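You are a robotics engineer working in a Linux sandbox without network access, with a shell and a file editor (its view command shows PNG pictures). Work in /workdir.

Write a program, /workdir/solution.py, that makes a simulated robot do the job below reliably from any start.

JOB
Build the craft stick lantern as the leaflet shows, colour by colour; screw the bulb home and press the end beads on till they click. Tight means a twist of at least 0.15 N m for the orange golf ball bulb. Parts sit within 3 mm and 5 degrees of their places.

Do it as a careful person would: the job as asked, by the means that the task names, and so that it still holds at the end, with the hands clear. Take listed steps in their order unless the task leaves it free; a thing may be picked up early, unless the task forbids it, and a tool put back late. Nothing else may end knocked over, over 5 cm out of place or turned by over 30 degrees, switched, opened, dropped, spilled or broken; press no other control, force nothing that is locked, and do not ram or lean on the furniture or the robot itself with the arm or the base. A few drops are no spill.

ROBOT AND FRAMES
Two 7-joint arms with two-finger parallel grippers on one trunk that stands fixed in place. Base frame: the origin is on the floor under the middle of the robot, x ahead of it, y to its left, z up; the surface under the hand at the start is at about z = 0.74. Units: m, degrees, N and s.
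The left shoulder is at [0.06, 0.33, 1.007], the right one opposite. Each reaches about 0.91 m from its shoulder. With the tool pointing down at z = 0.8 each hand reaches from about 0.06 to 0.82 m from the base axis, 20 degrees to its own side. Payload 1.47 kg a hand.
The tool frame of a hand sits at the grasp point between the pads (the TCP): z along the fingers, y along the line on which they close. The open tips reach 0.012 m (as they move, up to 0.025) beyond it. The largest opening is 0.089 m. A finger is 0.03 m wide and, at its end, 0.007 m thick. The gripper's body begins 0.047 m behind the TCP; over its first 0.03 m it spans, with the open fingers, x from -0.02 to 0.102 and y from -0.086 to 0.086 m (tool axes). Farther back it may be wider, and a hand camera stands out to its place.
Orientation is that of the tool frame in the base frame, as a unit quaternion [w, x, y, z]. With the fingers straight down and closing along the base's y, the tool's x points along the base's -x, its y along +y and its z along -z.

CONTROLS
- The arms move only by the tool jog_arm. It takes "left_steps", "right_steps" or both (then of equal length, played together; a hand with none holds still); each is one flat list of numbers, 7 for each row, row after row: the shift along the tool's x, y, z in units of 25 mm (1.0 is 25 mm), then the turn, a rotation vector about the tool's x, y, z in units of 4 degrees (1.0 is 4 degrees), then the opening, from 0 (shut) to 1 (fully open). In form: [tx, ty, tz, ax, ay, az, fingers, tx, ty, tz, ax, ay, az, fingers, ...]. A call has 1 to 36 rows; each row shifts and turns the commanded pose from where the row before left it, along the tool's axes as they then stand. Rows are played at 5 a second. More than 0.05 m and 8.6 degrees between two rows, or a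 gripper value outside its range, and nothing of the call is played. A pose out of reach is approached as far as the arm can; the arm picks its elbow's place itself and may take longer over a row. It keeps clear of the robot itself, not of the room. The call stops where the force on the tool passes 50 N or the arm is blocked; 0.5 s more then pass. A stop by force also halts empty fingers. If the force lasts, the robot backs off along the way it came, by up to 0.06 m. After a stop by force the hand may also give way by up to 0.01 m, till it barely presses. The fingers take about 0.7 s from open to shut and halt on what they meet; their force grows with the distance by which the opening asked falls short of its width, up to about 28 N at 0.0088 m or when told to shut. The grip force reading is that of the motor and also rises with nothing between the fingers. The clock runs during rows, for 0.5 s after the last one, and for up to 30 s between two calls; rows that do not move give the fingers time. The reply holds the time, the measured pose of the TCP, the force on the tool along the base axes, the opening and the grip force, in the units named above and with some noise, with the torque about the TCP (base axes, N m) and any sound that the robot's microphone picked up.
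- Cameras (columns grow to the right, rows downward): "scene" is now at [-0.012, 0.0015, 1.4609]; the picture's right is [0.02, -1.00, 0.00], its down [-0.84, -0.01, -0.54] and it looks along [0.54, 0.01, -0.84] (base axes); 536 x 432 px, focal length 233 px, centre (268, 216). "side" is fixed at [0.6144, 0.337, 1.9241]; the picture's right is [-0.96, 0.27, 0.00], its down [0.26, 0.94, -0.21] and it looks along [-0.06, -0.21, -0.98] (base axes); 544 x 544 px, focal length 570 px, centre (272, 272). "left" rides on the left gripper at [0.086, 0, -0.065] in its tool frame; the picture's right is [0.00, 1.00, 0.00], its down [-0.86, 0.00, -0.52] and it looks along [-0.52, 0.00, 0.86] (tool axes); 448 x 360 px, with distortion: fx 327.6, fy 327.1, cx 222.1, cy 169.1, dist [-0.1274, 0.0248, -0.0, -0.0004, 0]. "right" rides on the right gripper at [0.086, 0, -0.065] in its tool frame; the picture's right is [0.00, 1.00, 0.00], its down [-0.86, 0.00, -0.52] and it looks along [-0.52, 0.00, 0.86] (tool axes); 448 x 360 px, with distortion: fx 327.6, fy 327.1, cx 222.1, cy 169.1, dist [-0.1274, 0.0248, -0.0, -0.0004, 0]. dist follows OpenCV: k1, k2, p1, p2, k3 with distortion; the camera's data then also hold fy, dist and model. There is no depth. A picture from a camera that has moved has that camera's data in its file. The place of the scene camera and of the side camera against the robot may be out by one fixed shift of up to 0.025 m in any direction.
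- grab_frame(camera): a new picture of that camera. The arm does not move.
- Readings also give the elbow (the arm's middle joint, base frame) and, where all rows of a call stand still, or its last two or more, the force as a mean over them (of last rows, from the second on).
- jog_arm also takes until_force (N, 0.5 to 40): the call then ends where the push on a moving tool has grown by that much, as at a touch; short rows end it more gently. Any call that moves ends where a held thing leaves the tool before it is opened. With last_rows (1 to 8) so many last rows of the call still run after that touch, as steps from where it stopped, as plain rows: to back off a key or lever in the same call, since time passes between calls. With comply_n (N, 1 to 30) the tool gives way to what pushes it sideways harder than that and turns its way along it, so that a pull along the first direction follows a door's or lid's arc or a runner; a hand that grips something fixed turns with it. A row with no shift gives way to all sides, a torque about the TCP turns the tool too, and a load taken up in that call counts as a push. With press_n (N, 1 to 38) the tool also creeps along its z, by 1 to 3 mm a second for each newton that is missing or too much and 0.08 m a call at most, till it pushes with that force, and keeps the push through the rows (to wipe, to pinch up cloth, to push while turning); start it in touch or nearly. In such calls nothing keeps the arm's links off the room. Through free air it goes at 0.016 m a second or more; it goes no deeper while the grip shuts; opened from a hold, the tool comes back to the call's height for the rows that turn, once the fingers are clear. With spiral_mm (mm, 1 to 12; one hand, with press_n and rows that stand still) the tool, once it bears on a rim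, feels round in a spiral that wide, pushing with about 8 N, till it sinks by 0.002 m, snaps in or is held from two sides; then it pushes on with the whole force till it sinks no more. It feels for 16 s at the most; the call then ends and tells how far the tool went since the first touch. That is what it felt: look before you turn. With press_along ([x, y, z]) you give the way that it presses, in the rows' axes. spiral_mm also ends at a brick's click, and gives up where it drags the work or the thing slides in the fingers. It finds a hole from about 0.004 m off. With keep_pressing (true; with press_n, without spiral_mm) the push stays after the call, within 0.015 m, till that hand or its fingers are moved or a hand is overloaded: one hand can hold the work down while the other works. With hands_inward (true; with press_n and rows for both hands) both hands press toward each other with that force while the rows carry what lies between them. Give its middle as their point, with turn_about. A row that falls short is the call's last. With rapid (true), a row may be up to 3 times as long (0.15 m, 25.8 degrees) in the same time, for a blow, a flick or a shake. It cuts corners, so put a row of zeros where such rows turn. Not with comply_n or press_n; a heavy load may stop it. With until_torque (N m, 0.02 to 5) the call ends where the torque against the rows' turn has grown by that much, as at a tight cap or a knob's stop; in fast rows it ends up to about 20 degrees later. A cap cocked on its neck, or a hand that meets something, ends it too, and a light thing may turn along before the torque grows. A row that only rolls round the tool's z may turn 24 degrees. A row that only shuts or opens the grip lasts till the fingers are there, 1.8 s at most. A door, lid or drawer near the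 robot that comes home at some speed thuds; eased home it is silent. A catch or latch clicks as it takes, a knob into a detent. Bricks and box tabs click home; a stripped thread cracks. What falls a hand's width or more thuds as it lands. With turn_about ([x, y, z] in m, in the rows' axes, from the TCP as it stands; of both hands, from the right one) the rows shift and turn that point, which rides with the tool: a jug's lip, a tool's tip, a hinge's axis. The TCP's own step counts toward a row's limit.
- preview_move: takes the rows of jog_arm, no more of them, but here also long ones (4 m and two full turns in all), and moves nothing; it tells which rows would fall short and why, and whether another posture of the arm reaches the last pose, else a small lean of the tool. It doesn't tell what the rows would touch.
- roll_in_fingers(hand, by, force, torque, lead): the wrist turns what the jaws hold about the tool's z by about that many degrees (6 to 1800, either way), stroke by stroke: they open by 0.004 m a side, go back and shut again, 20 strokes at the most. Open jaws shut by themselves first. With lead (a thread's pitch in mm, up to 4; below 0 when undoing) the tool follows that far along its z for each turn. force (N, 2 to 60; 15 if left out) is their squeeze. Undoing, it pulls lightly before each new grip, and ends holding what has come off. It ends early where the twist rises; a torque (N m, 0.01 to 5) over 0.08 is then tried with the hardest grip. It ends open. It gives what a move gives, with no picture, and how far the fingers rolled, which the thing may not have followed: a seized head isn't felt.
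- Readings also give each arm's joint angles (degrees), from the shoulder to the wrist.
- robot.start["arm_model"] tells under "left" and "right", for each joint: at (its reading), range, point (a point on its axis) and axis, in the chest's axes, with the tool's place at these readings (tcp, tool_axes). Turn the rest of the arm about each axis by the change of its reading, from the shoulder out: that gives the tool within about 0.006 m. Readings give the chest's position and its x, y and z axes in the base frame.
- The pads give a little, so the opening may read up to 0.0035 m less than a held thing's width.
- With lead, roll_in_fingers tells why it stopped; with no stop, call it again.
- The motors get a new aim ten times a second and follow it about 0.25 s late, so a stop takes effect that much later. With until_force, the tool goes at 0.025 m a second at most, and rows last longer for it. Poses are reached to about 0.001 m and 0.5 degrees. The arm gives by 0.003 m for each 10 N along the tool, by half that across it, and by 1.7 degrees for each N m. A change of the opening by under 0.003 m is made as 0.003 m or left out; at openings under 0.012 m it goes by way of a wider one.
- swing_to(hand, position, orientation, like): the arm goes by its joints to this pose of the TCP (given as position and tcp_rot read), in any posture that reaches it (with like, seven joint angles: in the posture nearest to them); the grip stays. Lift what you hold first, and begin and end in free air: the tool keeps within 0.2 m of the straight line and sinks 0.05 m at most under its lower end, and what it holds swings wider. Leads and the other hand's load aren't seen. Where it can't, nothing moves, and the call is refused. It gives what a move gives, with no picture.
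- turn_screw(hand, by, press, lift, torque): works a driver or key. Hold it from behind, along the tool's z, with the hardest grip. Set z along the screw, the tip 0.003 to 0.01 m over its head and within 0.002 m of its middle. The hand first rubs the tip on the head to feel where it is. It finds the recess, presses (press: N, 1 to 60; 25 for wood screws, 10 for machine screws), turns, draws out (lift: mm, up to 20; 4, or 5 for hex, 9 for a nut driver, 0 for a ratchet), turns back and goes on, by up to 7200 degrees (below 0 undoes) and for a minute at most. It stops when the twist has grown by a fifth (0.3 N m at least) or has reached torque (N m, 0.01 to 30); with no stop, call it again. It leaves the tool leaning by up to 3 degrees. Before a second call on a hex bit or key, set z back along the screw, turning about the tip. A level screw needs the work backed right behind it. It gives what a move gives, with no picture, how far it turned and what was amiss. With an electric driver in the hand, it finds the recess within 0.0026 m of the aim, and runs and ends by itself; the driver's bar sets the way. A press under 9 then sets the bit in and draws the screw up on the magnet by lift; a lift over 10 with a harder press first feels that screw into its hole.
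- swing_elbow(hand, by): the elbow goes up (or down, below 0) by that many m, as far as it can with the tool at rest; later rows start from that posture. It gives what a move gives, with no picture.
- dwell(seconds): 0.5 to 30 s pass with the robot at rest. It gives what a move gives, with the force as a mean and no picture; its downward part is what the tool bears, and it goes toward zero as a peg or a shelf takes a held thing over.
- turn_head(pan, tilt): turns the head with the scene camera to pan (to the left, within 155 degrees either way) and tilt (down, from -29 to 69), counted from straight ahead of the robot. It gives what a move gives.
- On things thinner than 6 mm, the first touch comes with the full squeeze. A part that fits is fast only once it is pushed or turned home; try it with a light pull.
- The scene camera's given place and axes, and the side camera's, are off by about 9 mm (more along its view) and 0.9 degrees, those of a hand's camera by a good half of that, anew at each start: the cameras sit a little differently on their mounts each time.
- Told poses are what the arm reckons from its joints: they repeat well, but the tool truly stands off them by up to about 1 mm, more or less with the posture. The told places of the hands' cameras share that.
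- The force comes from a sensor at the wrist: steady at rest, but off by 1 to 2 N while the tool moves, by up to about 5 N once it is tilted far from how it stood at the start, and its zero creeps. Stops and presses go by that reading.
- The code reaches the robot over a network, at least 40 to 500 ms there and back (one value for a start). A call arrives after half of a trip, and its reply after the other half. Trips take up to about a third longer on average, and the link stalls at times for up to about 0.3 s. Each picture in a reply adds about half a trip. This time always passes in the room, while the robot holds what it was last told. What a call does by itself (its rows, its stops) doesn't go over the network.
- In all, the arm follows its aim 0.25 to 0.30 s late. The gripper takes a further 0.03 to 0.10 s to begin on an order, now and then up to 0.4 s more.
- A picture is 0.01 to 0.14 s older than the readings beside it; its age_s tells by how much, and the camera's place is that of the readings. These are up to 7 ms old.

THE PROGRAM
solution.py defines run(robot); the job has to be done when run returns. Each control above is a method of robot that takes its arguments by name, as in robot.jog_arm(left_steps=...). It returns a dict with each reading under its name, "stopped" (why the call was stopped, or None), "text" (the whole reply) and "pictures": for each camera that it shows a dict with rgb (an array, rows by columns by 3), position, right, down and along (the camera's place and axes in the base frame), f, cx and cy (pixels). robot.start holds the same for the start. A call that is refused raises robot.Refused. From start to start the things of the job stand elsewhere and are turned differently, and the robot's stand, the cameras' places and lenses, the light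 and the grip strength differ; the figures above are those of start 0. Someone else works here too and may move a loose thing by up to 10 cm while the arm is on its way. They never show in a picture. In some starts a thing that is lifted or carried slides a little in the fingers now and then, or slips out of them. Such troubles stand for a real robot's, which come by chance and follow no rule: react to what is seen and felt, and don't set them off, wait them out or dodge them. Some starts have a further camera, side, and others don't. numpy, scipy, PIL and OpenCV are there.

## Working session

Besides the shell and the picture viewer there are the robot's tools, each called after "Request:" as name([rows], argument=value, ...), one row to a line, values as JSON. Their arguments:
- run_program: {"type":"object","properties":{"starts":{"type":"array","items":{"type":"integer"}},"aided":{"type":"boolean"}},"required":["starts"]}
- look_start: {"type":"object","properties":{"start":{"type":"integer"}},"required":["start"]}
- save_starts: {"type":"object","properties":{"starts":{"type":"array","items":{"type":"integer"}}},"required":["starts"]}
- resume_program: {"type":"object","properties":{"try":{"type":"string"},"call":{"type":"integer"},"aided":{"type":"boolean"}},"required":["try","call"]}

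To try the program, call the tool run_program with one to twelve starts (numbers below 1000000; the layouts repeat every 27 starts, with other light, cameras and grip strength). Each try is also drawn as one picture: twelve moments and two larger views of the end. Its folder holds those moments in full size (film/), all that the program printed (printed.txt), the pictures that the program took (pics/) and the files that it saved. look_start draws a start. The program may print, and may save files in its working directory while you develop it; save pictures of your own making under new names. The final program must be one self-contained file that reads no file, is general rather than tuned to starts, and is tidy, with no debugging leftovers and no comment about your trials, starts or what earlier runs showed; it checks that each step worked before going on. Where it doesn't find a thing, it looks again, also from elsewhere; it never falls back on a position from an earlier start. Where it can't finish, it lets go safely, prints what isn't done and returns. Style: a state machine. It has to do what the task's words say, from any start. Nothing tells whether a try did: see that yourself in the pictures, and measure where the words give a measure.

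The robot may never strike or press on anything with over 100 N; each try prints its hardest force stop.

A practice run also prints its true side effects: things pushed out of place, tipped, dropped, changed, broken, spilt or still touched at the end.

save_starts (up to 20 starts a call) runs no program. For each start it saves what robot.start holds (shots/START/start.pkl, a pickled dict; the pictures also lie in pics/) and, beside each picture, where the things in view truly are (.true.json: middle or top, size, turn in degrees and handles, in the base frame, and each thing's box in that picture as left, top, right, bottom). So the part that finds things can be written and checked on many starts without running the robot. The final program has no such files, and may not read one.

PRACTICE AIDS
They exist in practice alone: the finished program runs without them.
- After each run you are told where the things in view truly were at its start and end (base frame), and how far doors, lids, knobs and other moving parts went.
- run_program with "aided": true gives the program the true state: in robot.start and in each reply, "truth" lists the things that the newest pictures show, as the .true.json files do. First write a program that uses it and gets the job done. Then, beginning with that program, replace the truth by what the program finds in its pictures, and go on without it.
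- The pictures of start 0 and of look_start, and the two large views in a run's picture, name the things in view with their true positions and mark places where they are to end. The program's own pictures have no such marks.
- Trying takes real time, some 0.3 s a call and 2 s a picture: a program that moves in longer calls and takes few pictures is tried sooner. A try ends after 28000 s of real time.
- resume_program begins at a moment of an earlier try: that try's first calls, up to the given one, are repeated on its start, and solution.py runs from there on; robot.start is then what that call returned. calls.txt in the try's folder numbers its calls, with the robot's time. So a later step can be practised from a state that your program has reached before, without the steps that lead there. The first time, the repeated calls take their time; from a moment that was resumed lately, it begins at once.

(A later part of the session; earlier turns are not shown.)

```bash
cd /workdir && cat src/c_models.py src/d_vision.py
```

```text
# ---------------------------------------------------------------- shapes of the kit and of the hand

PITCH = 0.060          # half the distance between two posts
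LAYER = 0.015          # height of a slat with its feet
PLATE_TOP = 0.028
SOCKET_TOP = 0.080
POST_TOP = 0.145
GLOBE = 0.0515         # from the bulb's tip to the middle of its globe
CORNERS = np.array([(1, 1), (-1, 1), (-1, -1), (1, -1)]) * PITCH


class Piece:
    """A convex piece of a model, given by its corner points. weight is the say its outline has in a fit."""

    def __init__(self, points, colour="black", weight=1.0):
        self.points, self.colour, self.weight = np.array(points, float), colour, weight
        self.middle = (self.points.min(0) + self.points.max(0)) / 2

    def placed(self, T, share=1.0):
        return Piece(apply(T, self.points), self.colour, self.weight * share)

    def spans(self, xy):
        return np.all((self.points[:, :2].min(0) < xy) & (xy < self.points[:, :2].max(0)))


def lathe(profile, x=0.0, y=0.0, n=28):
    """Points of a round body from its (radius, height) pairs."""
    a = np.linspace(0, 2 * np.pi, n, endpoint=False)
    return np.vstack([np.column_stack([x + r * np.cos(a), y + r * np.sin(a), np.full(n, z)]) for r, z in profile])


def stick(low, high, half=0.0745, width=0.018):
    ring = [(width / 2, low), (width / 2, high)]
    return np.vstack([lathe(ring, x=end * (half - width / 2)) for end in (-1, 1)])


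def corners(box):
    (x0, x1), (y0, y1), (z0, z1) = box
    return [(x, y, z) for x in (x0, x1) for y in (y0, y1) for z in (z0, z1)]


def foot_pieces(x, y, top):
    return [Piece(lathe([(0.008, 0), (0.008, 0.013)], x, y), "foot", 0.2),
            Piece(lathe([(0.0036, top + 0.0001)], x, y), "hole", 2.0),
            Piece(lathe([(0.0035, -0.0001)], x, y), "hole", 0.5)]


def slat_model(colour):
    return [Piece(stick(0.0135, LAYER), colour, 0.5)] + foot_pieces(-PITCH, 0, LAYER) + foot_pieces(PITCH, 0, LAYER)


def frame_model():
    pieces = [Piece(stick(0.044, 0.050, 0.075), "cream")]
    for side in (-PITCH, PITCH):
        pieces += [Piece(apply(shift(x=side) @ turn("z", 90), stick(0.013, 0.015)), "cream"),
                   Piece(apply(shift(y=side), stick(0.015, 0.017)), "cream"),
                   Piece(lathe([(0.006, 0.015), (0.006, 0.044)], side), "foot", 0.3)]
    return pieces + [piece for x, y in CORNERS for piece in foot_pieces(x, y, 0.017)]


def bulb_model():
    a = np.radians(np.arange(-24, 91, 9.5))
    globe = list(zip(0.0225 * np.cos(a), GLOBE + 0.0225 * np.sin(a)))
    return [Piece(lathe([(0.005, 0), (0.010, 0.004)]), "black", 0.1),
            Piece(lathe([(0.013, 0.004), (0.013, 0.024)]), "metal", 0.5),
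            Piece(lathe([(0.0128, 0.024)] + globe, n=40), "orange")]


def bead_model():
    profile = [(0.0079, 0), (0.0092, 0.003), (0.0093, 0.012), (0.0083, 0.0149), (0.0045, 0.0173), (0.001, 0.018)]
    return [Piece(lathe(profile), "blue")]


def base_model(stacked=(PLATE_TOP,) * 4):
    """The base; of each post only what stands out above the height to which it is stacked."""
    square = (-0.08, 0.08), (-0.08, 0.08)
    pieces = [Piece(corners((*square, (0.002, PLATE_TOP - 0.001))), "rim", 0.1),
              Piece(corners((*square, (PLATE_TOP - 0.001, PLATE_TOP - 0.001))), "brown", 0.3),
              Piece(lathe([(0.030, PLATE_TOP), (0.030, 0.046), (0.026, 0.050)]), "china", 0.3),
              Piece(lathe([(0.021, 0.050), (0.021, SOCKET_TOP)]), "white", 0.3),
              Piece(lathe([(0.0152, SOCKET_TOP + 0.0001)]), "hole", 0.5)]
    for (x, y), height in zip(CORNERS, stacked):
        if height < POST_TOP:
            shaft = [(0.0029, height), (0.0029, POST_TOP - 0.0013), (0.0017, POST_TOP)]
            pieces.append(Piece(lathe(shaft, x, y, 16), "post", 2.0))
    return pieces


def tip_reach(gap):
    """How far the fingertips stand beyond the TCP; they swing on links."""
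    return 0.012 + 0.055 * (np.sqrt(1 - ((gap / 2 - 0.009) / 0.055) ** 2) - 0.7644)


def finger_boxes(gap):
    g, tip = gap / 2, tip_reach(gap)
    half = [((-0.015, 0.015), (g, g + 0.007), (tip - 0.010, tip)),
            ((-0.016, 0.016), (g, g + 0.012), (tip - 0.045, tip - 0.010)),
            ((-0.012, 0.012), (g, g + 0.026), (tip - 0.062, tip - 0.045))]
    return half + [(x, (-y[1], -y[0]), z) for x, y, z in half]


def body_boxes(gap):
    """Knuckles, gripper body, wrist and camera."""
    return [((-0.014, 0.014), (-gap / 2 - 0.045, gap / 2 + 0.045), (-0.062, -0.038)),
            ((-0.025, 0.025), (-0.05, 0.05), (-0.07, -0.047)),
            ((-0.038, 0.038), (-0.05, 0.05), (-0.16, -0.07)),
            ((-0.056, -0.038), (-0.02, 0.02), (-0.112, -0.073)),
            ((-0.05, 0.05), (-0.05, 0.05), (-0.3, -0.16)),
            ((0.068, 0.102), (-0.015, 0.015), (-0.085, -0.048)),
            ((0.038, 0.095), (-0.015, 0.015), (-0.16, -0.085))]


def shell(boxes, spacing):
    """Points all over the faces of boxes."""
    points = []
    for box in boxes:
        axes = [np.linspace(low, high, int(np.ceil((high - low) / spacing)) + 1) for low, high in box]
        lattice = np.stack(np.meshgrid(*axes), -1).reshape(-1, 3)
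        points.append(lattice[np.isclose(lattice[..., None], box).any((1, 2))])
    return np.vstack(points)


@lru_cache
def hand_points(gap):
    """Points on the fingers and on the rest of the hand."""
    return shell(finger_boxes(gap), 0.008), shell(body_boxes(gap), 0.018)


# ---------------------------------------------------------------- pictures

MOUNT = pose((0.086, 0, -0.065), np.array([[0, 1, 0], [-0.8563, 0, -0.5165], [-0.5165, 0, 0.8563]]).T)


class Shot:
    """A picture of a hand camera, with its geometry."""

    def __init__(self, picture, tcp, gap, mount_error):
        axes = np.column_stack([picture["right"], picture["down"], picture["along"]])
        self.tool = pose(tcp, Rotation.from_matrix(axes @ MOUNT[:3, :3].T).as_matrix())
        self.remount(mount_error)
        self.focal = np.array([picture["f"], picture.get("fy", picture["f"])])
        self.centre = np.array([picture["cx"], picture["cy"]])
        self.dist = np.array(picture.get("dist", np.zeros(5)), float)
        self.rgb = picture["rgb"].astype(np.float32)
        self.size = self.rgb.shape[:2]
        self.smooth = cv2.GaussianBlur(self.rgb, (0, 0), 0.6)
        self.hidden = self.cover([Piece(corners(box)) for box in finger_boxes(gap)], self.tool, grow=9)
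        self.colours = colour_maps(self.smooth, ~self.hidden)

    def remount(self, mount_error):
        self.camera = self.tool @ MOUNT @ mount_error

    def without(self, pieces, grow=5):
        """The same picture with whatever these pieces cover left out."""
        shot = copy(self)
        shot.hidden = self.hidden | self.cover(pieces, np.eye(4), grow)
        return shot

    def shows(self, points, margin=4):
        """Which of the points are in the picture and not hidden."""
        pixels = self.project(points)
        columns, rows = np.clip(np.round(pixels).astype(int), 0, np.array(self.size[::-1]) - 1).T
        return self.inside(pixels, margin) & ~self.hidden[rows, columns].T & (self.rays(points)[1] > 0.03)

    @property
    def eye(self):
        return self.camera[:3, 3]

    def rays(self, points, camera=None):
        """Points as undistorted picture coordinates, and their depths."""
        local = apply(inv(self.camera if camera is None else camera), points)
        return local[..., :2] / np.maximum(local[..., 2:], 0.01), local[..., 2]

    def distort(self, xy):
        k1, k2, p1, p2, k3 = self.dist
        x, y = xy[..., 0], xy[..., 1]
        r2 = np.minimum(x * x + y * y, 1.5)
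        scale = 1 + r2 * (k1 + r2 * (k2 + r2 * k3))
        tangential = np.stack([2 * p1 * x * y + p2 * (r2 + 2 * x * x), p1 * (r2 + 2 * y * y) + 2 * p2 * x * y], -1)
        return (xy * scale[..., None] + tangential) * self.focal + self.centre

    def project(self, points, camera=None):
        return self.distort(self.rays(points, camera)[0])

    def direction(self, pixels):
        pixels = np.asarray(pixels, float)
        xy = (pixels - self.centre) / self.focal
        for _ in range(12):
            xy = xy + (pixels - self.distort(xy)) / self.focal
        return unit(np.concatenate([xy, np.ones_like(xy[..., :1])], -1) @ self.camera[:3, :3].T)

    def on_level(self, pixels, z):
        d = self.direction(pixels)
        return self.eye + d * ((z - self.eye[2]) / np.minimum(d[..., 2], -0.05))[..., None]

    def inside(self, pixels, margin=0):
        return np.all((pixels >= margin) & (pixels <= np.array(self.size[::-1]) - 1 - margin), -1)

    def cover(self, pieces, T, grow=1):
        """The pixels that a model at T covers."""
        mask = (self.draw(pieces, T)[0] >= 0).astype(np.uint8)
        return cv2.dilate(mask, cv2.getStructuringElement(cv2.MORPH_ELLIPSE, (grow, grow))) > 0

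    def draw(self, pieces, T):
        """Paints the pieces far to near: the picture of their ranks, and each one's outline in its model."""
        eye = apply(inv(T), self.eye)
        order = sorted(pieces, key=lambda piece: -abs(eye[2] - piece.middle[2]) - 0.002 * norm(eye - piece.middle))
        ranks, outlines = np.full(self.size, -1, np.int16), []
        for rank, piece in enumerate(order):
            xy, depth = self.rays(apply(T, piece.points))
            if depth.min() < 0.012 or np.abs(xy).min(0).max() > 3:
                outlines.append((piece, None, None))
                continue
            hull = cv2.convexHull((xy * 1000).astype(np.float32), returnPoints=False)[:, 0]
            hull = np.append(hull, hull[0])
            run = np.append(0, np.cumsum(norm(np.diff(xy[hull], axis=0)) + 1e-9)) * self.focal[0]
            count = int(np.clip(run[-1] / 3, 12, 400))
            at = (np.arange(count) + 0.5) * run[-1] / count
            points = np.column_stack([np.interp(at, run, piece.points[hull, k]) for k in range(3)])
            pixels = self.project(apply(T, points))
            cv2.fillPoly(ranks, [np.round(np.clip(pixels, -2000, 2000) * 16).astype(np.int32)], rank, shift=4)
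            outlines.append((piece, points, pixels))
        return ranks, outlines

    def edges(self, pieces, T):
        """The visible outline of a model at T: model points, outward normals in the picture, and pieces."""
        ranks, outlines = self.draw(pieces, T)
        names = np.array([piece.colour for piece, _, _ in outlines] + [""])
        found = []
        for rank, (piece, points, pixels) in enumerate(outlines):
            if points is None or piece.weight == 0:
                continue
            tangent = unit(np.roll(pixels, -1, 0) - np.roll(pixels, 1, 0))
            normal = np.column_stack([tangent[:, 1], -tangent[:, 0]])
            keep = self.inside(pixels, 5)
            points, pixels, normal = points[keep], pixels[keep], normal[keep]
            within, beyond = (ranks[tuple(np.round(pixels + d * normal).astype(int).T[::-1])] for d in (-1.5, 2.0))
            keep = (within <= rank) & (beyond < rank) & (names[beyond] != piece.colour)
            keep &= ~self.hidden[tuple(np.round(pixels).astype(int).T[::-1])]
            found.append((points[keep], normal[keep], np.full(keep.sum(), piece)))
        if not found:
            return np.zeros((0, 3)), np.zeros((0, 2)), np.zeros(0, object)
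        return tuple(np.concatenate(column) for column in zip(*found))


def sample(image, pixels):
    pixels = pixels.astype(np.float32)
    return cv2.remap(image, pixels[..., 0], pixels[..., 1], cv2.INTER_LINEAR, borderMode=cv2.BORDER_REPLICATE)


def ramp(value, low, high):
    return np.clip((value - low) / (high - low), 0, 1)


def colour_maps(rgb, visible):
    """How much each pixel looks like each of the kit's colours, from 0 to 1."""
    top = rgb.max(2)
    grey = visible & (top - rgb.min(2) < 0.2 * top) & (top > 50) & (top < 240)
    cast = np.median(rgb[grey], 0) if grey.mean() > 0.05 else np.ones(3)
    balanced = rgb * np.clip(cast.mean() / cast * (0.97, 1.0, 1.02), 0.88, 1.12).astype(np.float32)
    hue, strength, value = cv2.split(cv2.cvtColor(balanced / 255, cv2.COLOR_RGB2HSV))

    def near(centre, width, edge):
        return ramp(np.abs(wrap(hue - centre)), width + edge, width)

    lit = ramp(value, 0.06, 0.14)
    return {
        "red": near(0, 8, 5) * ramp(strength, 0.35, 0.5) * lit,
        "green": near(125, 30, 20) * ramp(strength, 0.25, 0.4) * lit,
        "yellow": near(51, 7, 4) * ramp(strength, 0.52, 0.66) * ramp(value, 0.15, 0.3),
        "blue": near(220, 15, 12) * ramp(strength, 0.35, 0.55) * ramp(value, 0.04, 0.1),
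        "orange": near(28, 7, 5) * ramp(strength, 0.6, 0.74) * ramp(value, 0.4, 0.55),
        "brown": near(20, 8, 6) * ramp(strength, 0.25, 0.38) * ramp(value, 0.8, 0.65) * lit,
        "cream": near(38, 14, 12) * ramp(strength, 0.04, 0.09) * ramp(strength, 0.36, 0.28) * ramp(value, 0.3, 0.45),
        "grey": ramp(strength, 0.24, 0.16) * lit,
        "board": near(39, 6, 3) * ramp(strength, 0.16, 0.24) * ramp(strength, 0.68, 0.6) * lit,
        "coloured": ramp(strength, 0.25, 0.35) * lit,
    }


VIVID = ("red", "green", "yellow", "blue", "orange")


def edge_strength(shot, pixels, normals, pieces, offsets):
    """How much the picture looks like each outline point at the offsets along its normal."""
    line = pixels[:, None] + normals[:, None] * offsets[:, None]
    out, along = normals[:, None], normals[:, None, ::-1] * (1, -1)
    step = sum(sample(shot.smooth, line + 0.8 * out + k * along) - sample(shot.smooth, line - 0.8 * out + k * along)
               for k in (-0.8, 0.8))
    contrast = norm(step) / 2
    belief = contrast / (contrast + 25) * ramp(contrast, 3, 8)
    names = np.array([piece.colour for piece in pieces])
    for name in set(names) & set(VIVID):
        rows = names == name
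        within, beyond = (sample(shot.colours[name], line[rows] + d * out[rows]) for d in (-2.0, 3.0))
        belief[rows] *= (0.1 + 0.9 * within) * (1 - 0.7 * beyond)
    rows = names == "hole"
    belief[rows] *= np.where(step[rows].sum(2) > 0, 1, 0.2)
    return contrast, belief


class Fit:
    """A model's pose fitted to its outline in one or more pictures."""

    def __init__(self, shots, pieces, T, slack, reaches=(7, 5, 3, 2.5, 2)):
        """slack: how far T may be off, along (m) and about (degrees) its own axes."""
        self.shots, self.pose, self.support, self.score, self.seen = shots, T, 0.0, 0.0, 0
        prior = 1 / np.concatenate([slack[:3], np.radians(slack[3:])])
        change = np.zeros(6)
        for reach in reaches:
            matches = [self.match(shot, pieces, reach) for shot in shots]
            self.seen = sum(len(match[1]) for match in matches)
            if self.seen < 10:
                return

            def residuals(v):
                return np.concatenate([np.sum((shot.project(apply(T @ twist(v), points)) - target) * normals, 1)
                                       for shot, points, normals, target, _, _ in matches])

            belief = np.concatenate([match[4] for match in matches])
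            self.pieces = np.concatenate([match[5] for match in matches])
            trust = belief * [piece.weight for piece in self.pieces]
            r = residuals(change)
            J = np.column_stack([residuals(change + d) - r for d in np.eye(6) * 1e-5]) / 1e-5
            step = np.zeros(6)
            for scale in (reach, reach / 2, reach / 3.5):
                w = trust / (1 + ((r + J @ step) / scale) ** 2) ** 2
                H = J.T @ (J * w[:, None]) + np.diag(prior ** 2)
                step = -np.linalg.solve(H, J.T @ (w * r) + prior ** 2 * change)
            change = change + step
            self.pose, self.misses = T @ twist(change), r + J @ step
        self.good = (np.abs(self.misses) < 1.2) & (belief > 0.12)
        self.support = float(self.good.mean())
        self.score = float(np.sum(belief / (1 + (self.misses / 0.7) ** 2)) / (self.seen + 10))

    def match(self, shot, pieces, reach):
        points, normals, owners = shot.edges(pieces, self.pose)
        if not len(points):
            return shot, points, normals, normals, np.zeros(0), owners
        pixels = shot.project(apply(self.pose, points))
        offsets = np.arange(-reach - 0.5, reach + 0.6, 0.5)
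        contrast, belief = edge_strength(shot, pixels, normals, owners, offsets)
        before, at, after = contrast[:, :-2], contrast[:, 1:-1], contrast[:, 2:]
        belief = belief[:, 1:-1] * (at >= before) * (at > after)
        best = (np.arange(len(points)), np.argmax(belief * np.exp(-0.5 * (offsets[1:-1] / reach) ** 2), 1))
        fine = 0.25 * (after - before)[best] / np.maximum(2 * at - before - after, 1e-3)[best]
        target = pixels + normals * (offsets[1:-1][best[1]] + np.clip(fine, -0.3, 0.3))[:, None]
        return shot, points, normals, target, belief[best], owners

    def share(self, colour):
        """How much of the visible outline of that colour was found."""
        rows = np.array([piece.colour == colour for piece in self.pieces], bool) if self.seen >= 10 else []
        return float(self.good[rows].mean()) if np.any(rows) else 0.0
```

```bash
cd /workdir && cat src/e_find.py src/f_kinds.py
```

```text
# ---------------------------------------------------------------- finding things in a picture

TABLE = 0.74           # rough height of the table; the pictures refine it
CELL = 0.002


class Plan:
    """A colour of a picture redrawn as a plan of the level z."""

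    def __init__(self, shot, image, z):
        h, w = shot.size
        rim = shot.on_level([(0, 0), (w / 2, 0), (w, 0), (0, h), (w / 2, h), (w, h)], z)[:, :2]
        self.low = np.maximum(rim.min(0), shot.eye[:2] - 0.45)
        high = np.maximum(np.minimum(rim.max(0), shot.eye[:2] + 0.45), self.low + 0.05)
        x, y = np.meshgrid(np.arange(self.low[0], high[0], CELL), np.arange(self.low[1], high[1], CELL))
        self.points = np.stack([x, y, np.full_like(x, z)], -1)
        pixels = shot.project(self.points)
        self.seen = (shot.inside(pixels) & (sample(shot.hidden.astype(np.float32), pixels) < 0.5)).astype(np.float32)
        self.value = sample(image.astype(np.float32), pixels) * self.seen

    def matches(self, distance, radius, yaws, least, count, seen=0.6, apart_by=0.012):
        """Where a shape stands out from its surroundings: (point, yaw); distance(x, y) is below 0 within it."""
        n = int(radius / CELL) + 5
        x, y = np.meshgrid(*[np.arange(-n, n + 1) * CELL] * 2)
        best, best_yaw = np.zeros_like(self.value), np.zeros_like(self.value)
        for yaw in yaws if self.value.sum() > 10 else ():
            c, s = np.cos(np.radians(yaw)), np.sin(np.radians(yaw))
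            d = distance(c * x + s * y, c * y - s * x)
            body, band = ((k / k.sum()).astype(np.float32) for k in (d < -0.001, (d > 0.002) & (d < 0.009)))
            cover, both = (cv2.filter2D(image, -1, kernel, borderType=cv2.BORDER_CONSTANT)
                           for image, kernel in ((self.seen, body), (self.value, body - band)))
            score = np.where(cover > seen, both / np.sqrt(np.maximum(cover, seen)), 0)
            best_yaw[score > best] = yaw
            best = np.maximum(best, score)
        peaks = np.argwhere((best > least) & (best == ndimage.maximum_filter(best, 2 * int(apart_by / CELL) + 1)))
        peaks = sorted(map(tuple, peaks), key=lambda cell: -best[cell])[:count]
        return [(self.points[cell], float(best_yaw[cell])) for cell in peaks]


def stick_distance(x, y):
    return np.hypot(np.maximum(np.abs(x) - 0.065, 0), y) - 0.009


def round_blobs(shot, colour, radius, z):
    """The middles of patches of a colour that are about as wide as a ball of that radius at height z."""
    mask = ndimage.binary_fill_holes(shot.colours[colour] > 0.5)
    depth = cv2.GaussianBlur(cv2.distanceTransform(np.pad(mask, 1).astype(np.uint8), cv2.DIST_L2, 5), (0, 0), 1)
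    labels, count = ndimage.label(mask)
    for row, column in ndimage.maximum_position(depth[1:-1, 1:-1], labels, range(1, count + 1)):
        distance = shot.rays(shot.on_level((column, row), z))[1]
        size = (depth[row + 1, column + 1] + 0.8) * distance / shot.focal[0]
        area = np.sum(labels == labels[row, column]) * (distance / shot.focal[0]) ** 2
        if 0.65 * radius < size < 1.4 * radius and area < 8 * radius ** 2 and not shot.hidden[row, column]:
            yield shot.on_level((column, row), z)


def plate_spots(shot, table):
    """Rough poses of the bare base, by its brown plate."""
    def distance(x, y):
        return np.maximum(np.abs(x), np.abs(y)) - 0.08

    plan = Plan(shot, shot.colours["brown"], table + PLATE_TOP)
    return [pose(point - UP * PLATE_TOP) @ turn("z", yaw)
            for point, yaw in plan.matches(distance, 0.115, range(0, 90, 4), 0.3, 2, seen=0.65)]


def calibrate(sightings):
    """How the camera sits on its mount, from the holes of slats seen from several sides: (shot, pose) pairs."""
    ends = np.array([(-PITCH, 0, LAYER), (PITCH, 0, LAYER)])
    slats, seen = [], []
    for shot, T in sightings:
        holes = apply(T, ends)
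        pixels = shot.project(holes)
        if T[2, 2] < 0.9 or not shot.shows(holes, 8).all():
            continue
        same = [k for k, slat in enumerate(slats) if norm((slat - holes).mean(0)[:2]) < 0.02]
        if not same:
            slats.append(holes)
        k = same[0] if same else len(slats) - 1
        seen.append((shot, k, pixels if np.dot(slats[k][1] - slats[k][0], T[:3, 0]) > 0 else pixels[::-1]))
    if len(seen) - len(slats) < 4:
        return None

    def residuals(x):
        points = np.array(slats) + x[6:].reshape(-1, 2, 3)
        error = MOUNT @ twist(x[:6])
        misses = [(shot.project(points[k], shot.tool @ error) - pixels).ravel() for shot, k, pixels in seen]
        lengths = (norm(points[:, 0] - points[:, 1]) - 2 * PITCH) / 0.0005
        return np.concatenate(misses + [lengths, x[:3] / 0.04, x[3:6] / 0.06, x[6:] / 0.2])

    start = least_squares(residuals, np.zeros(6 + 6 * len(slats)), x_scale=1e-3, loss="soft_l1").x
    result = least_squares(residuals, start, x_scale=1e-3, loss="cauchy", f_scale=0.3)
    return twist(result.x[:6]) if np.median(np.abs(result.fun[:4 * len(seen)])) < 0.5 else None


def triangulate(shots, pixels):
    """Where the rays of two pictures come closest, and by how much they miss."""
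    a, b = (shot.direction(p) for shot, p in zip(shots, pixels))
    across = np.cross(a, b)
    between = shots[1].eye - shots[0].eye
    depth = np.sum(np.cross(between, b) * across, 1) / np.maximum(np.sum(across ** 2, 1), 1e-9)
    return shots[0].eye + a * depth[:, None], np.abs(unit(across) @ between)


def find_leaflet(shots, table):
    """The standing leaflet from two pictures side by side: the pose of its foot's middle, its width and its top."""
    greys = [cv2.cvtColor(shot.rgb.astype(np.uint8), cv2.COLOR_RGB2GRAY) for shot in shots]
    sift = cv2.SIFT_create(contrastThreshold=0.02)
    (first, a), (second, b) = (sift.detectAndCompute(grey, (~shot.hidden).astype(np.uint8))
                               for grey, shot in zip(greys, shots))
    if min(len(first), len(second)) < 30:
        return None
    pairs = [best for best, other in cv2.BFMatcher().knnMatch(a, b, 2) if best.distance < 0.8 * other.distance]
    if len(pairs) < 30:
        return None
    points, miss = triangulate(shots, ([first[m.queryIdx].pt for m in pairs], [second[m.trainIdx].pt for m in pairs]))
    points = points[(miss < 0.003) & (points[:, 2] > table + 0.015) & (norm(points - shots[0].eye) < 0.9)]
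    if len(points) < 30:
        return None
    trios = points[np.random.default_rng(0).integers(len(points), size=(300, 3))]
    normals = unit(np.cross(trios[:, 1] - trios[:, 0], trios[:, 2] - trios[:, 0]))
    near = np.abs(np.sum((points - trios[:, :1]) * normals[:, None], 2)) < 0.004
    points = points[near[np.argmax(near.sum(1) * (np.abs(normals[:, 2]) < 0.8) * (norm(normals) > 0.5))]]
    if len(points) < 30:
        return None
    middle = points.mean(0)
    normal = np.linalg.svd(points - middle, full_matrices=False)[2][2]
    normal *= np.sign(np.dot(normal, shots[0].eye - middle))
    sheet = frame_from(middle, normal, np.cross(UP, normal))
    sheet = sheet @ shift(y=(table - middle[2]) / sheet[2, 1])
    (left, _, _), (right, top, _) = np.percentile(apply(inv(sheet), points), (0.5, 99.5), axis=0)
    return sheet @ shift(x=(left + right) / 2), right - left + 0.03, top + 0.015


# ---------------------------------------------------------------- how each kind of part is found, held and put down

# tool: the hand's pose in the part's axes; exact: whether the part can be mounted from this grasp
Grasp = namedtuple("Grasp", "tool width cost exact")


def grasp(at, pitch, width, depth, cost, exact=False, aside=0.0, lean=0.0):
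    """The hand comes from the z side of at; the pads meet its origin depth from their tips, aside from their middle."""
    tool = at @ hand_down((0, 0, 0), 0, pitch, lean) @ shift(-aside, 0, depth - tip_reach(width))
    return Grasp(tool, width, cost, exact)


def stick_grasp(at, pitch, cost, exact=False, room=0.011, width=0.018, lean=0.0):
    """A grasp on a flat stick, as deep as the room under it allows."""
    a = np.radians(abs(pitch))
    depth = min(0.012, (room - 0.015 * np.sin(a) - 0.022 * np.sin(np.radians(abs(lean)))) / np.cos(a))
    return grasp(at, pitch, width, max(depth, 0.002), cost + (pitch / 25) ** 2 + (pitch < 0) * 0.3, exact, lean=lean)


class Kind:
    """What parts of one sort have in common. Their axes: z up when mounted, origin in the middle underneath."""

    round = False
    count = 4
    looks = 2                 # close pictures that it takes to tell how a part lies
    mouth = POST_TOP          # the height over the base's foot at which it meets what it goes on
    engage = 0.020            # how far beyond that it has to be before it may be let go
    give = 0.004              # how much shallower a grasp may be where the floor is near
    release_tilts = (0,)
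    release_drop = 0.004

    def __init__(self, name, colour, model, anchor):
        self.name, self.colour, self.model, self.anchor = name, colour, model, UP * anchor
        self.hull = shell([list(zip(piece.points.min(0), piece.points.max(0))) for piece in model
                           if piece.colour != "hole"], 0.015)
        self.size = np.ptp(self.hull, axis=0).max()
        self.grasps = self.list_grasps()

    def find(self, shot, table):
        """Fits of the parts of this kind that a picture shows."""
        fits = [self.identify([shot], point, yaw, table) for point, yaw in self.spots(shot, table)]
        return sorted(filter(self.believes, fits), key=lambda fit: -fit.score)

    def identify(self, shots, point, yaw, table, *known):
        """The best fit among the ways in which a part can lie at the point."""
        ray = shots[0].project(point)
        guesses = [pose(shots[0].on_level(ray, table + height)) @ turn("z", yaw) @ way @ pose(-self.anchor)
                   for height, way in self.ways()]
        return max((Fit(shots, self.model, T, self.slack) for T in [*known, *guesses]), key=self.merit)

    def merit(self, fit):
        return fit.score + 0.06 * (fit.pose[2, 2] > 0.9)

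    def twins(self, T, step=15):
        """The poses in which the part takes up the same room as at T."""
        if not self.round:
            return [T, T @ turn("z", 180)]
        if abs(T[2, 2]) < 0.95:
            T, step = frame_from(T[:3, 3], T[:3, 2], UP), 180
        return [T @ turn("z", spin) for spin in range(0, 360, step)]

    def rests(self):
        """The ways to put it down on a floor at z = 0."""
        return [turn("z", yaw) for yaw in range(0, 180, 30)]


class Slat(Kind):
    slack = (0.005, 0.005, 0.005, 2, 4, 4)
    slack_in_hand = (0.003, 0.002, 0.002, 2, 4, 2)

    def __init__(self, colour):
        super().__init__(f"{colour} slat", colour, slat_model(colour), 0.014)

    def spots(self, shot, table):
        plan = Plan(shot, shot.colours[self.colour], table + 0.018)
        return plan.matches(stick_distance, 0.075, range(0, 180, 5), 0.25, 8, seen=0.7)

    def ways(self):
        return [(0.020, np.eye(4)), (0.005, turn("x", 180)), (0.013, turn("x", 95)), (0.013, turn("x", -95))]

    def believes(self, fit):
        return fit.seen > 50 and fit.share(self.colour) > 0.6 and fit.support > 0.55 and fit.score > 0.2

    def list_grasps(self):
        pitches = range(-30, 31, 10)
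        grasps = [stick_grasp(shift(-0.006, 0, 0.014), pitch, 0, True) for pitch in pitches]
        grasps += [stick_grasp(shift(x, 0, 0.014), pitch, 1 + abs(lean) / 6, lean=lean)
                   for x in (-0.05, -0.028, 0.015, 0.045) for pitch in pitches for lean in (0, -12, 12)]
        grasps += [stick_grasp(shift(x, 0, 0.006) @ turn("x", 180), pitch, x > 0, room=0.0045, width=0.016)
                   for x in (-PITCH, PITCH) for pitch in (0, -15, 15, 30)]
        grasps += [stick_grasp(shift(x, 0, 0.014) @ turn("x", roll), pitch, x > 0, room=0.005, width=0.002)
                   for x in (-0.034, 0.034) for roll in (-90, 90) for pitch in (0, -15, 15, 30)]
        return grasps


class Frame(Kind):
    count = 1
    slack = (0.005, 0.005, 0.005, 3, 3, 4)
    slack_in_hand = (0.003, 0.003, 0.002, 3, 4, 2)

    def __init__(self):
        super().__init__("handle frame", "cream", frame_model(), 0.016)

    def spots(self, shot, table):
        def distance(x, y):
            return np.minimum(stick_distance(x, np.abs(y) - PITCH), stick_distance(y, np.abs(x) - PITCH))

        return Plan(shot, shot.colours["cream"], table + 0.021).matches(distance, 0.1, range(0, 90, 4), 0.25, 2, 0.7)

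    def ways(self):
        return [(0.021, np.eye(4)), (0.021, turn("z", 90))]

    def believes(self, fit):
        return fit.seen > 150 and fit.support > 0.5 and fit.share("hole") > 0.4

    def list_grasps(self):
        grasps = [stick_grasp(shift(x, 0, 0.047), pitch, abs(x) * 30, True, room=0.024)
                  for x in (0, -0.025) for pitch in range(-20, 51, 10)]
        sticks = [shift(x, y, 0.016) for x in (-0.025, 0) for y in (-PITCH, PITCH)]
        sticks += [turn("z", 90) @ shift(x, y, 0.014) for x in (-0.031, 0.028) for y in (-PITCH, PITCH)]
        return grasps + [stick_grasp(at, pitch, 1, room=0.012) for at in sticks for pitch in range(0, 51, 10)]


class Bulb(Kind):
    round = True
    count = 1
    looks = 3
    mouth = SOCKET_TOP
    engage = 0.014
    slack = (0.005, 0.005, 0.005, 7, 7, 1)
    slack_in_hand = (0.002, 0.002, 0.002, 2, 4, 1)

    def __init__(self):
        super().__init__("bulb", "orange", bulb_model(), GLOBE)

    def spots(self, shot, table):
        return [(point, 0) for point in round_blobs(shot, "orange", 0.0225, table + 0.04)]

    def ways(self):
        return [(0.008 + GLOBE, np.eye(4))] + [(0.027, turn("z", yaw) @ turn("y", 78)) for yaw in range(0, 360, 24)]

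    def believes(self, fit):
        return fit.seen > 20 and fit.share("orange") > 0.6

    def list_grasps(self):
        return [grasp(shift(z=GLOBE), angle, 0.045, 0.018 if abs(angle) < 20 else 0.012, min(abs(angle), 60) / 25,
                      abs(angle) <= 50) for angle in range(-120, 121, 10)]

    def rests(self):
        return [shift(z=0.0225) @ turn("z", yaw) @ turn("y", 75) @ shift(z=-GLOBE) for yaw in range(0, 360, 30)]


class Bead(Kind):
    round = True
    looks = 3
    engage = 0.006
    slack = (0.004, 0.004, 0.004, 6, 1, 1)
    slack_in_hand = (0.0005, 0.001, 0.0005, 1, 2, 1)
    give = 0.001
    release_tilts = (0, -15, 15)
    release_drop = 0.008

    def __init__(self):
        super().__init__("bead", "blue", bead_model(), 0.009)

    def spots(self, shot, table):
        return [(point, 0) for point in round_blobs(shot, "blue", 0.0095, table + 0.014)]

    def ways(self):
        lying = [turn("z", yaw) @ turn("y", 90) for yaw in range(0, 360, 30)]
        return [(0.014, way) for way in [np.eye(4), turn("x", 180)] + lying]

    def believes(self, fit):
        return fit.support > 0.4

    def merit(self, fit):
        """The outline tells the axis; the dark hole tells which end is which."""
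        merit = fit.score + 0.02 * (fit.pose[2, 2] > 0.9)
        for shot, (z, sign) in product(fit.shots, ((0, -1), (0.017, 1))):
            facing = sign * np.dot(unit(shot.eye - fit.pose[:3, 3]), fit.pose[:3, 2])
            hole, rim = (apply(fit.pose, lathe([(r, z), (r + 0.001, z)])) for r in (0.0016, 0.0052))
            if facing > 0.2 and shot.shows(hole).all():
                inner, outer = (sample(shot.smooth[..., 2], shot.project(ring)[None]).mean() for ring in (hole, rim))
                merit += sign * 0.2 * min(facing, 0.6) * np.clip(inner / max(outer, 1) - 0.8, -0.3, 0.1)
        return merit

    def list_grasps(self):
        return [grasp(shift(z=0.008), angle, 0.019, 0.0045, abs(aside) * 100 + min(abs(angle), 40) / 30,
                      abs(angle) <= 30, aside)
                for angle in range(-170, 181, 10) for aside in (0, -0.006, 0.006, -0.0105, 0.0105)]

    def rests(self):
        lying = [shift(z=0.0095) @ turn("z", yaw) @ turn("y", 90) @ shift(z=-0.009) for yaw in range(0, 360, 30)]
        return [np.eye(4)] + lying


SLATS = {colour: Slat(colour) for colour in ("green", "yellow", "red")}
FRAME, BULB, BEAD = Frame(), Bulb(), Bead()


class Part:
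    def __init__(self, kind, T):
        self.kind, self.pose = kind, T

    @property
    def middle(self):
        return apply(self.pose, self.kind.anchor)

    def pieces(self, share=1.0):
        return [piece.placed(self.pose, share) for piece in self.kind.model]

    def moved(self, T):
        return Part(self.kind, T @ self.pose)

    def identify(self, shots, table):
        return self.kind.identify(shots, self.middle, heading(self.pose[:3, 0]), table, self.pose)
```

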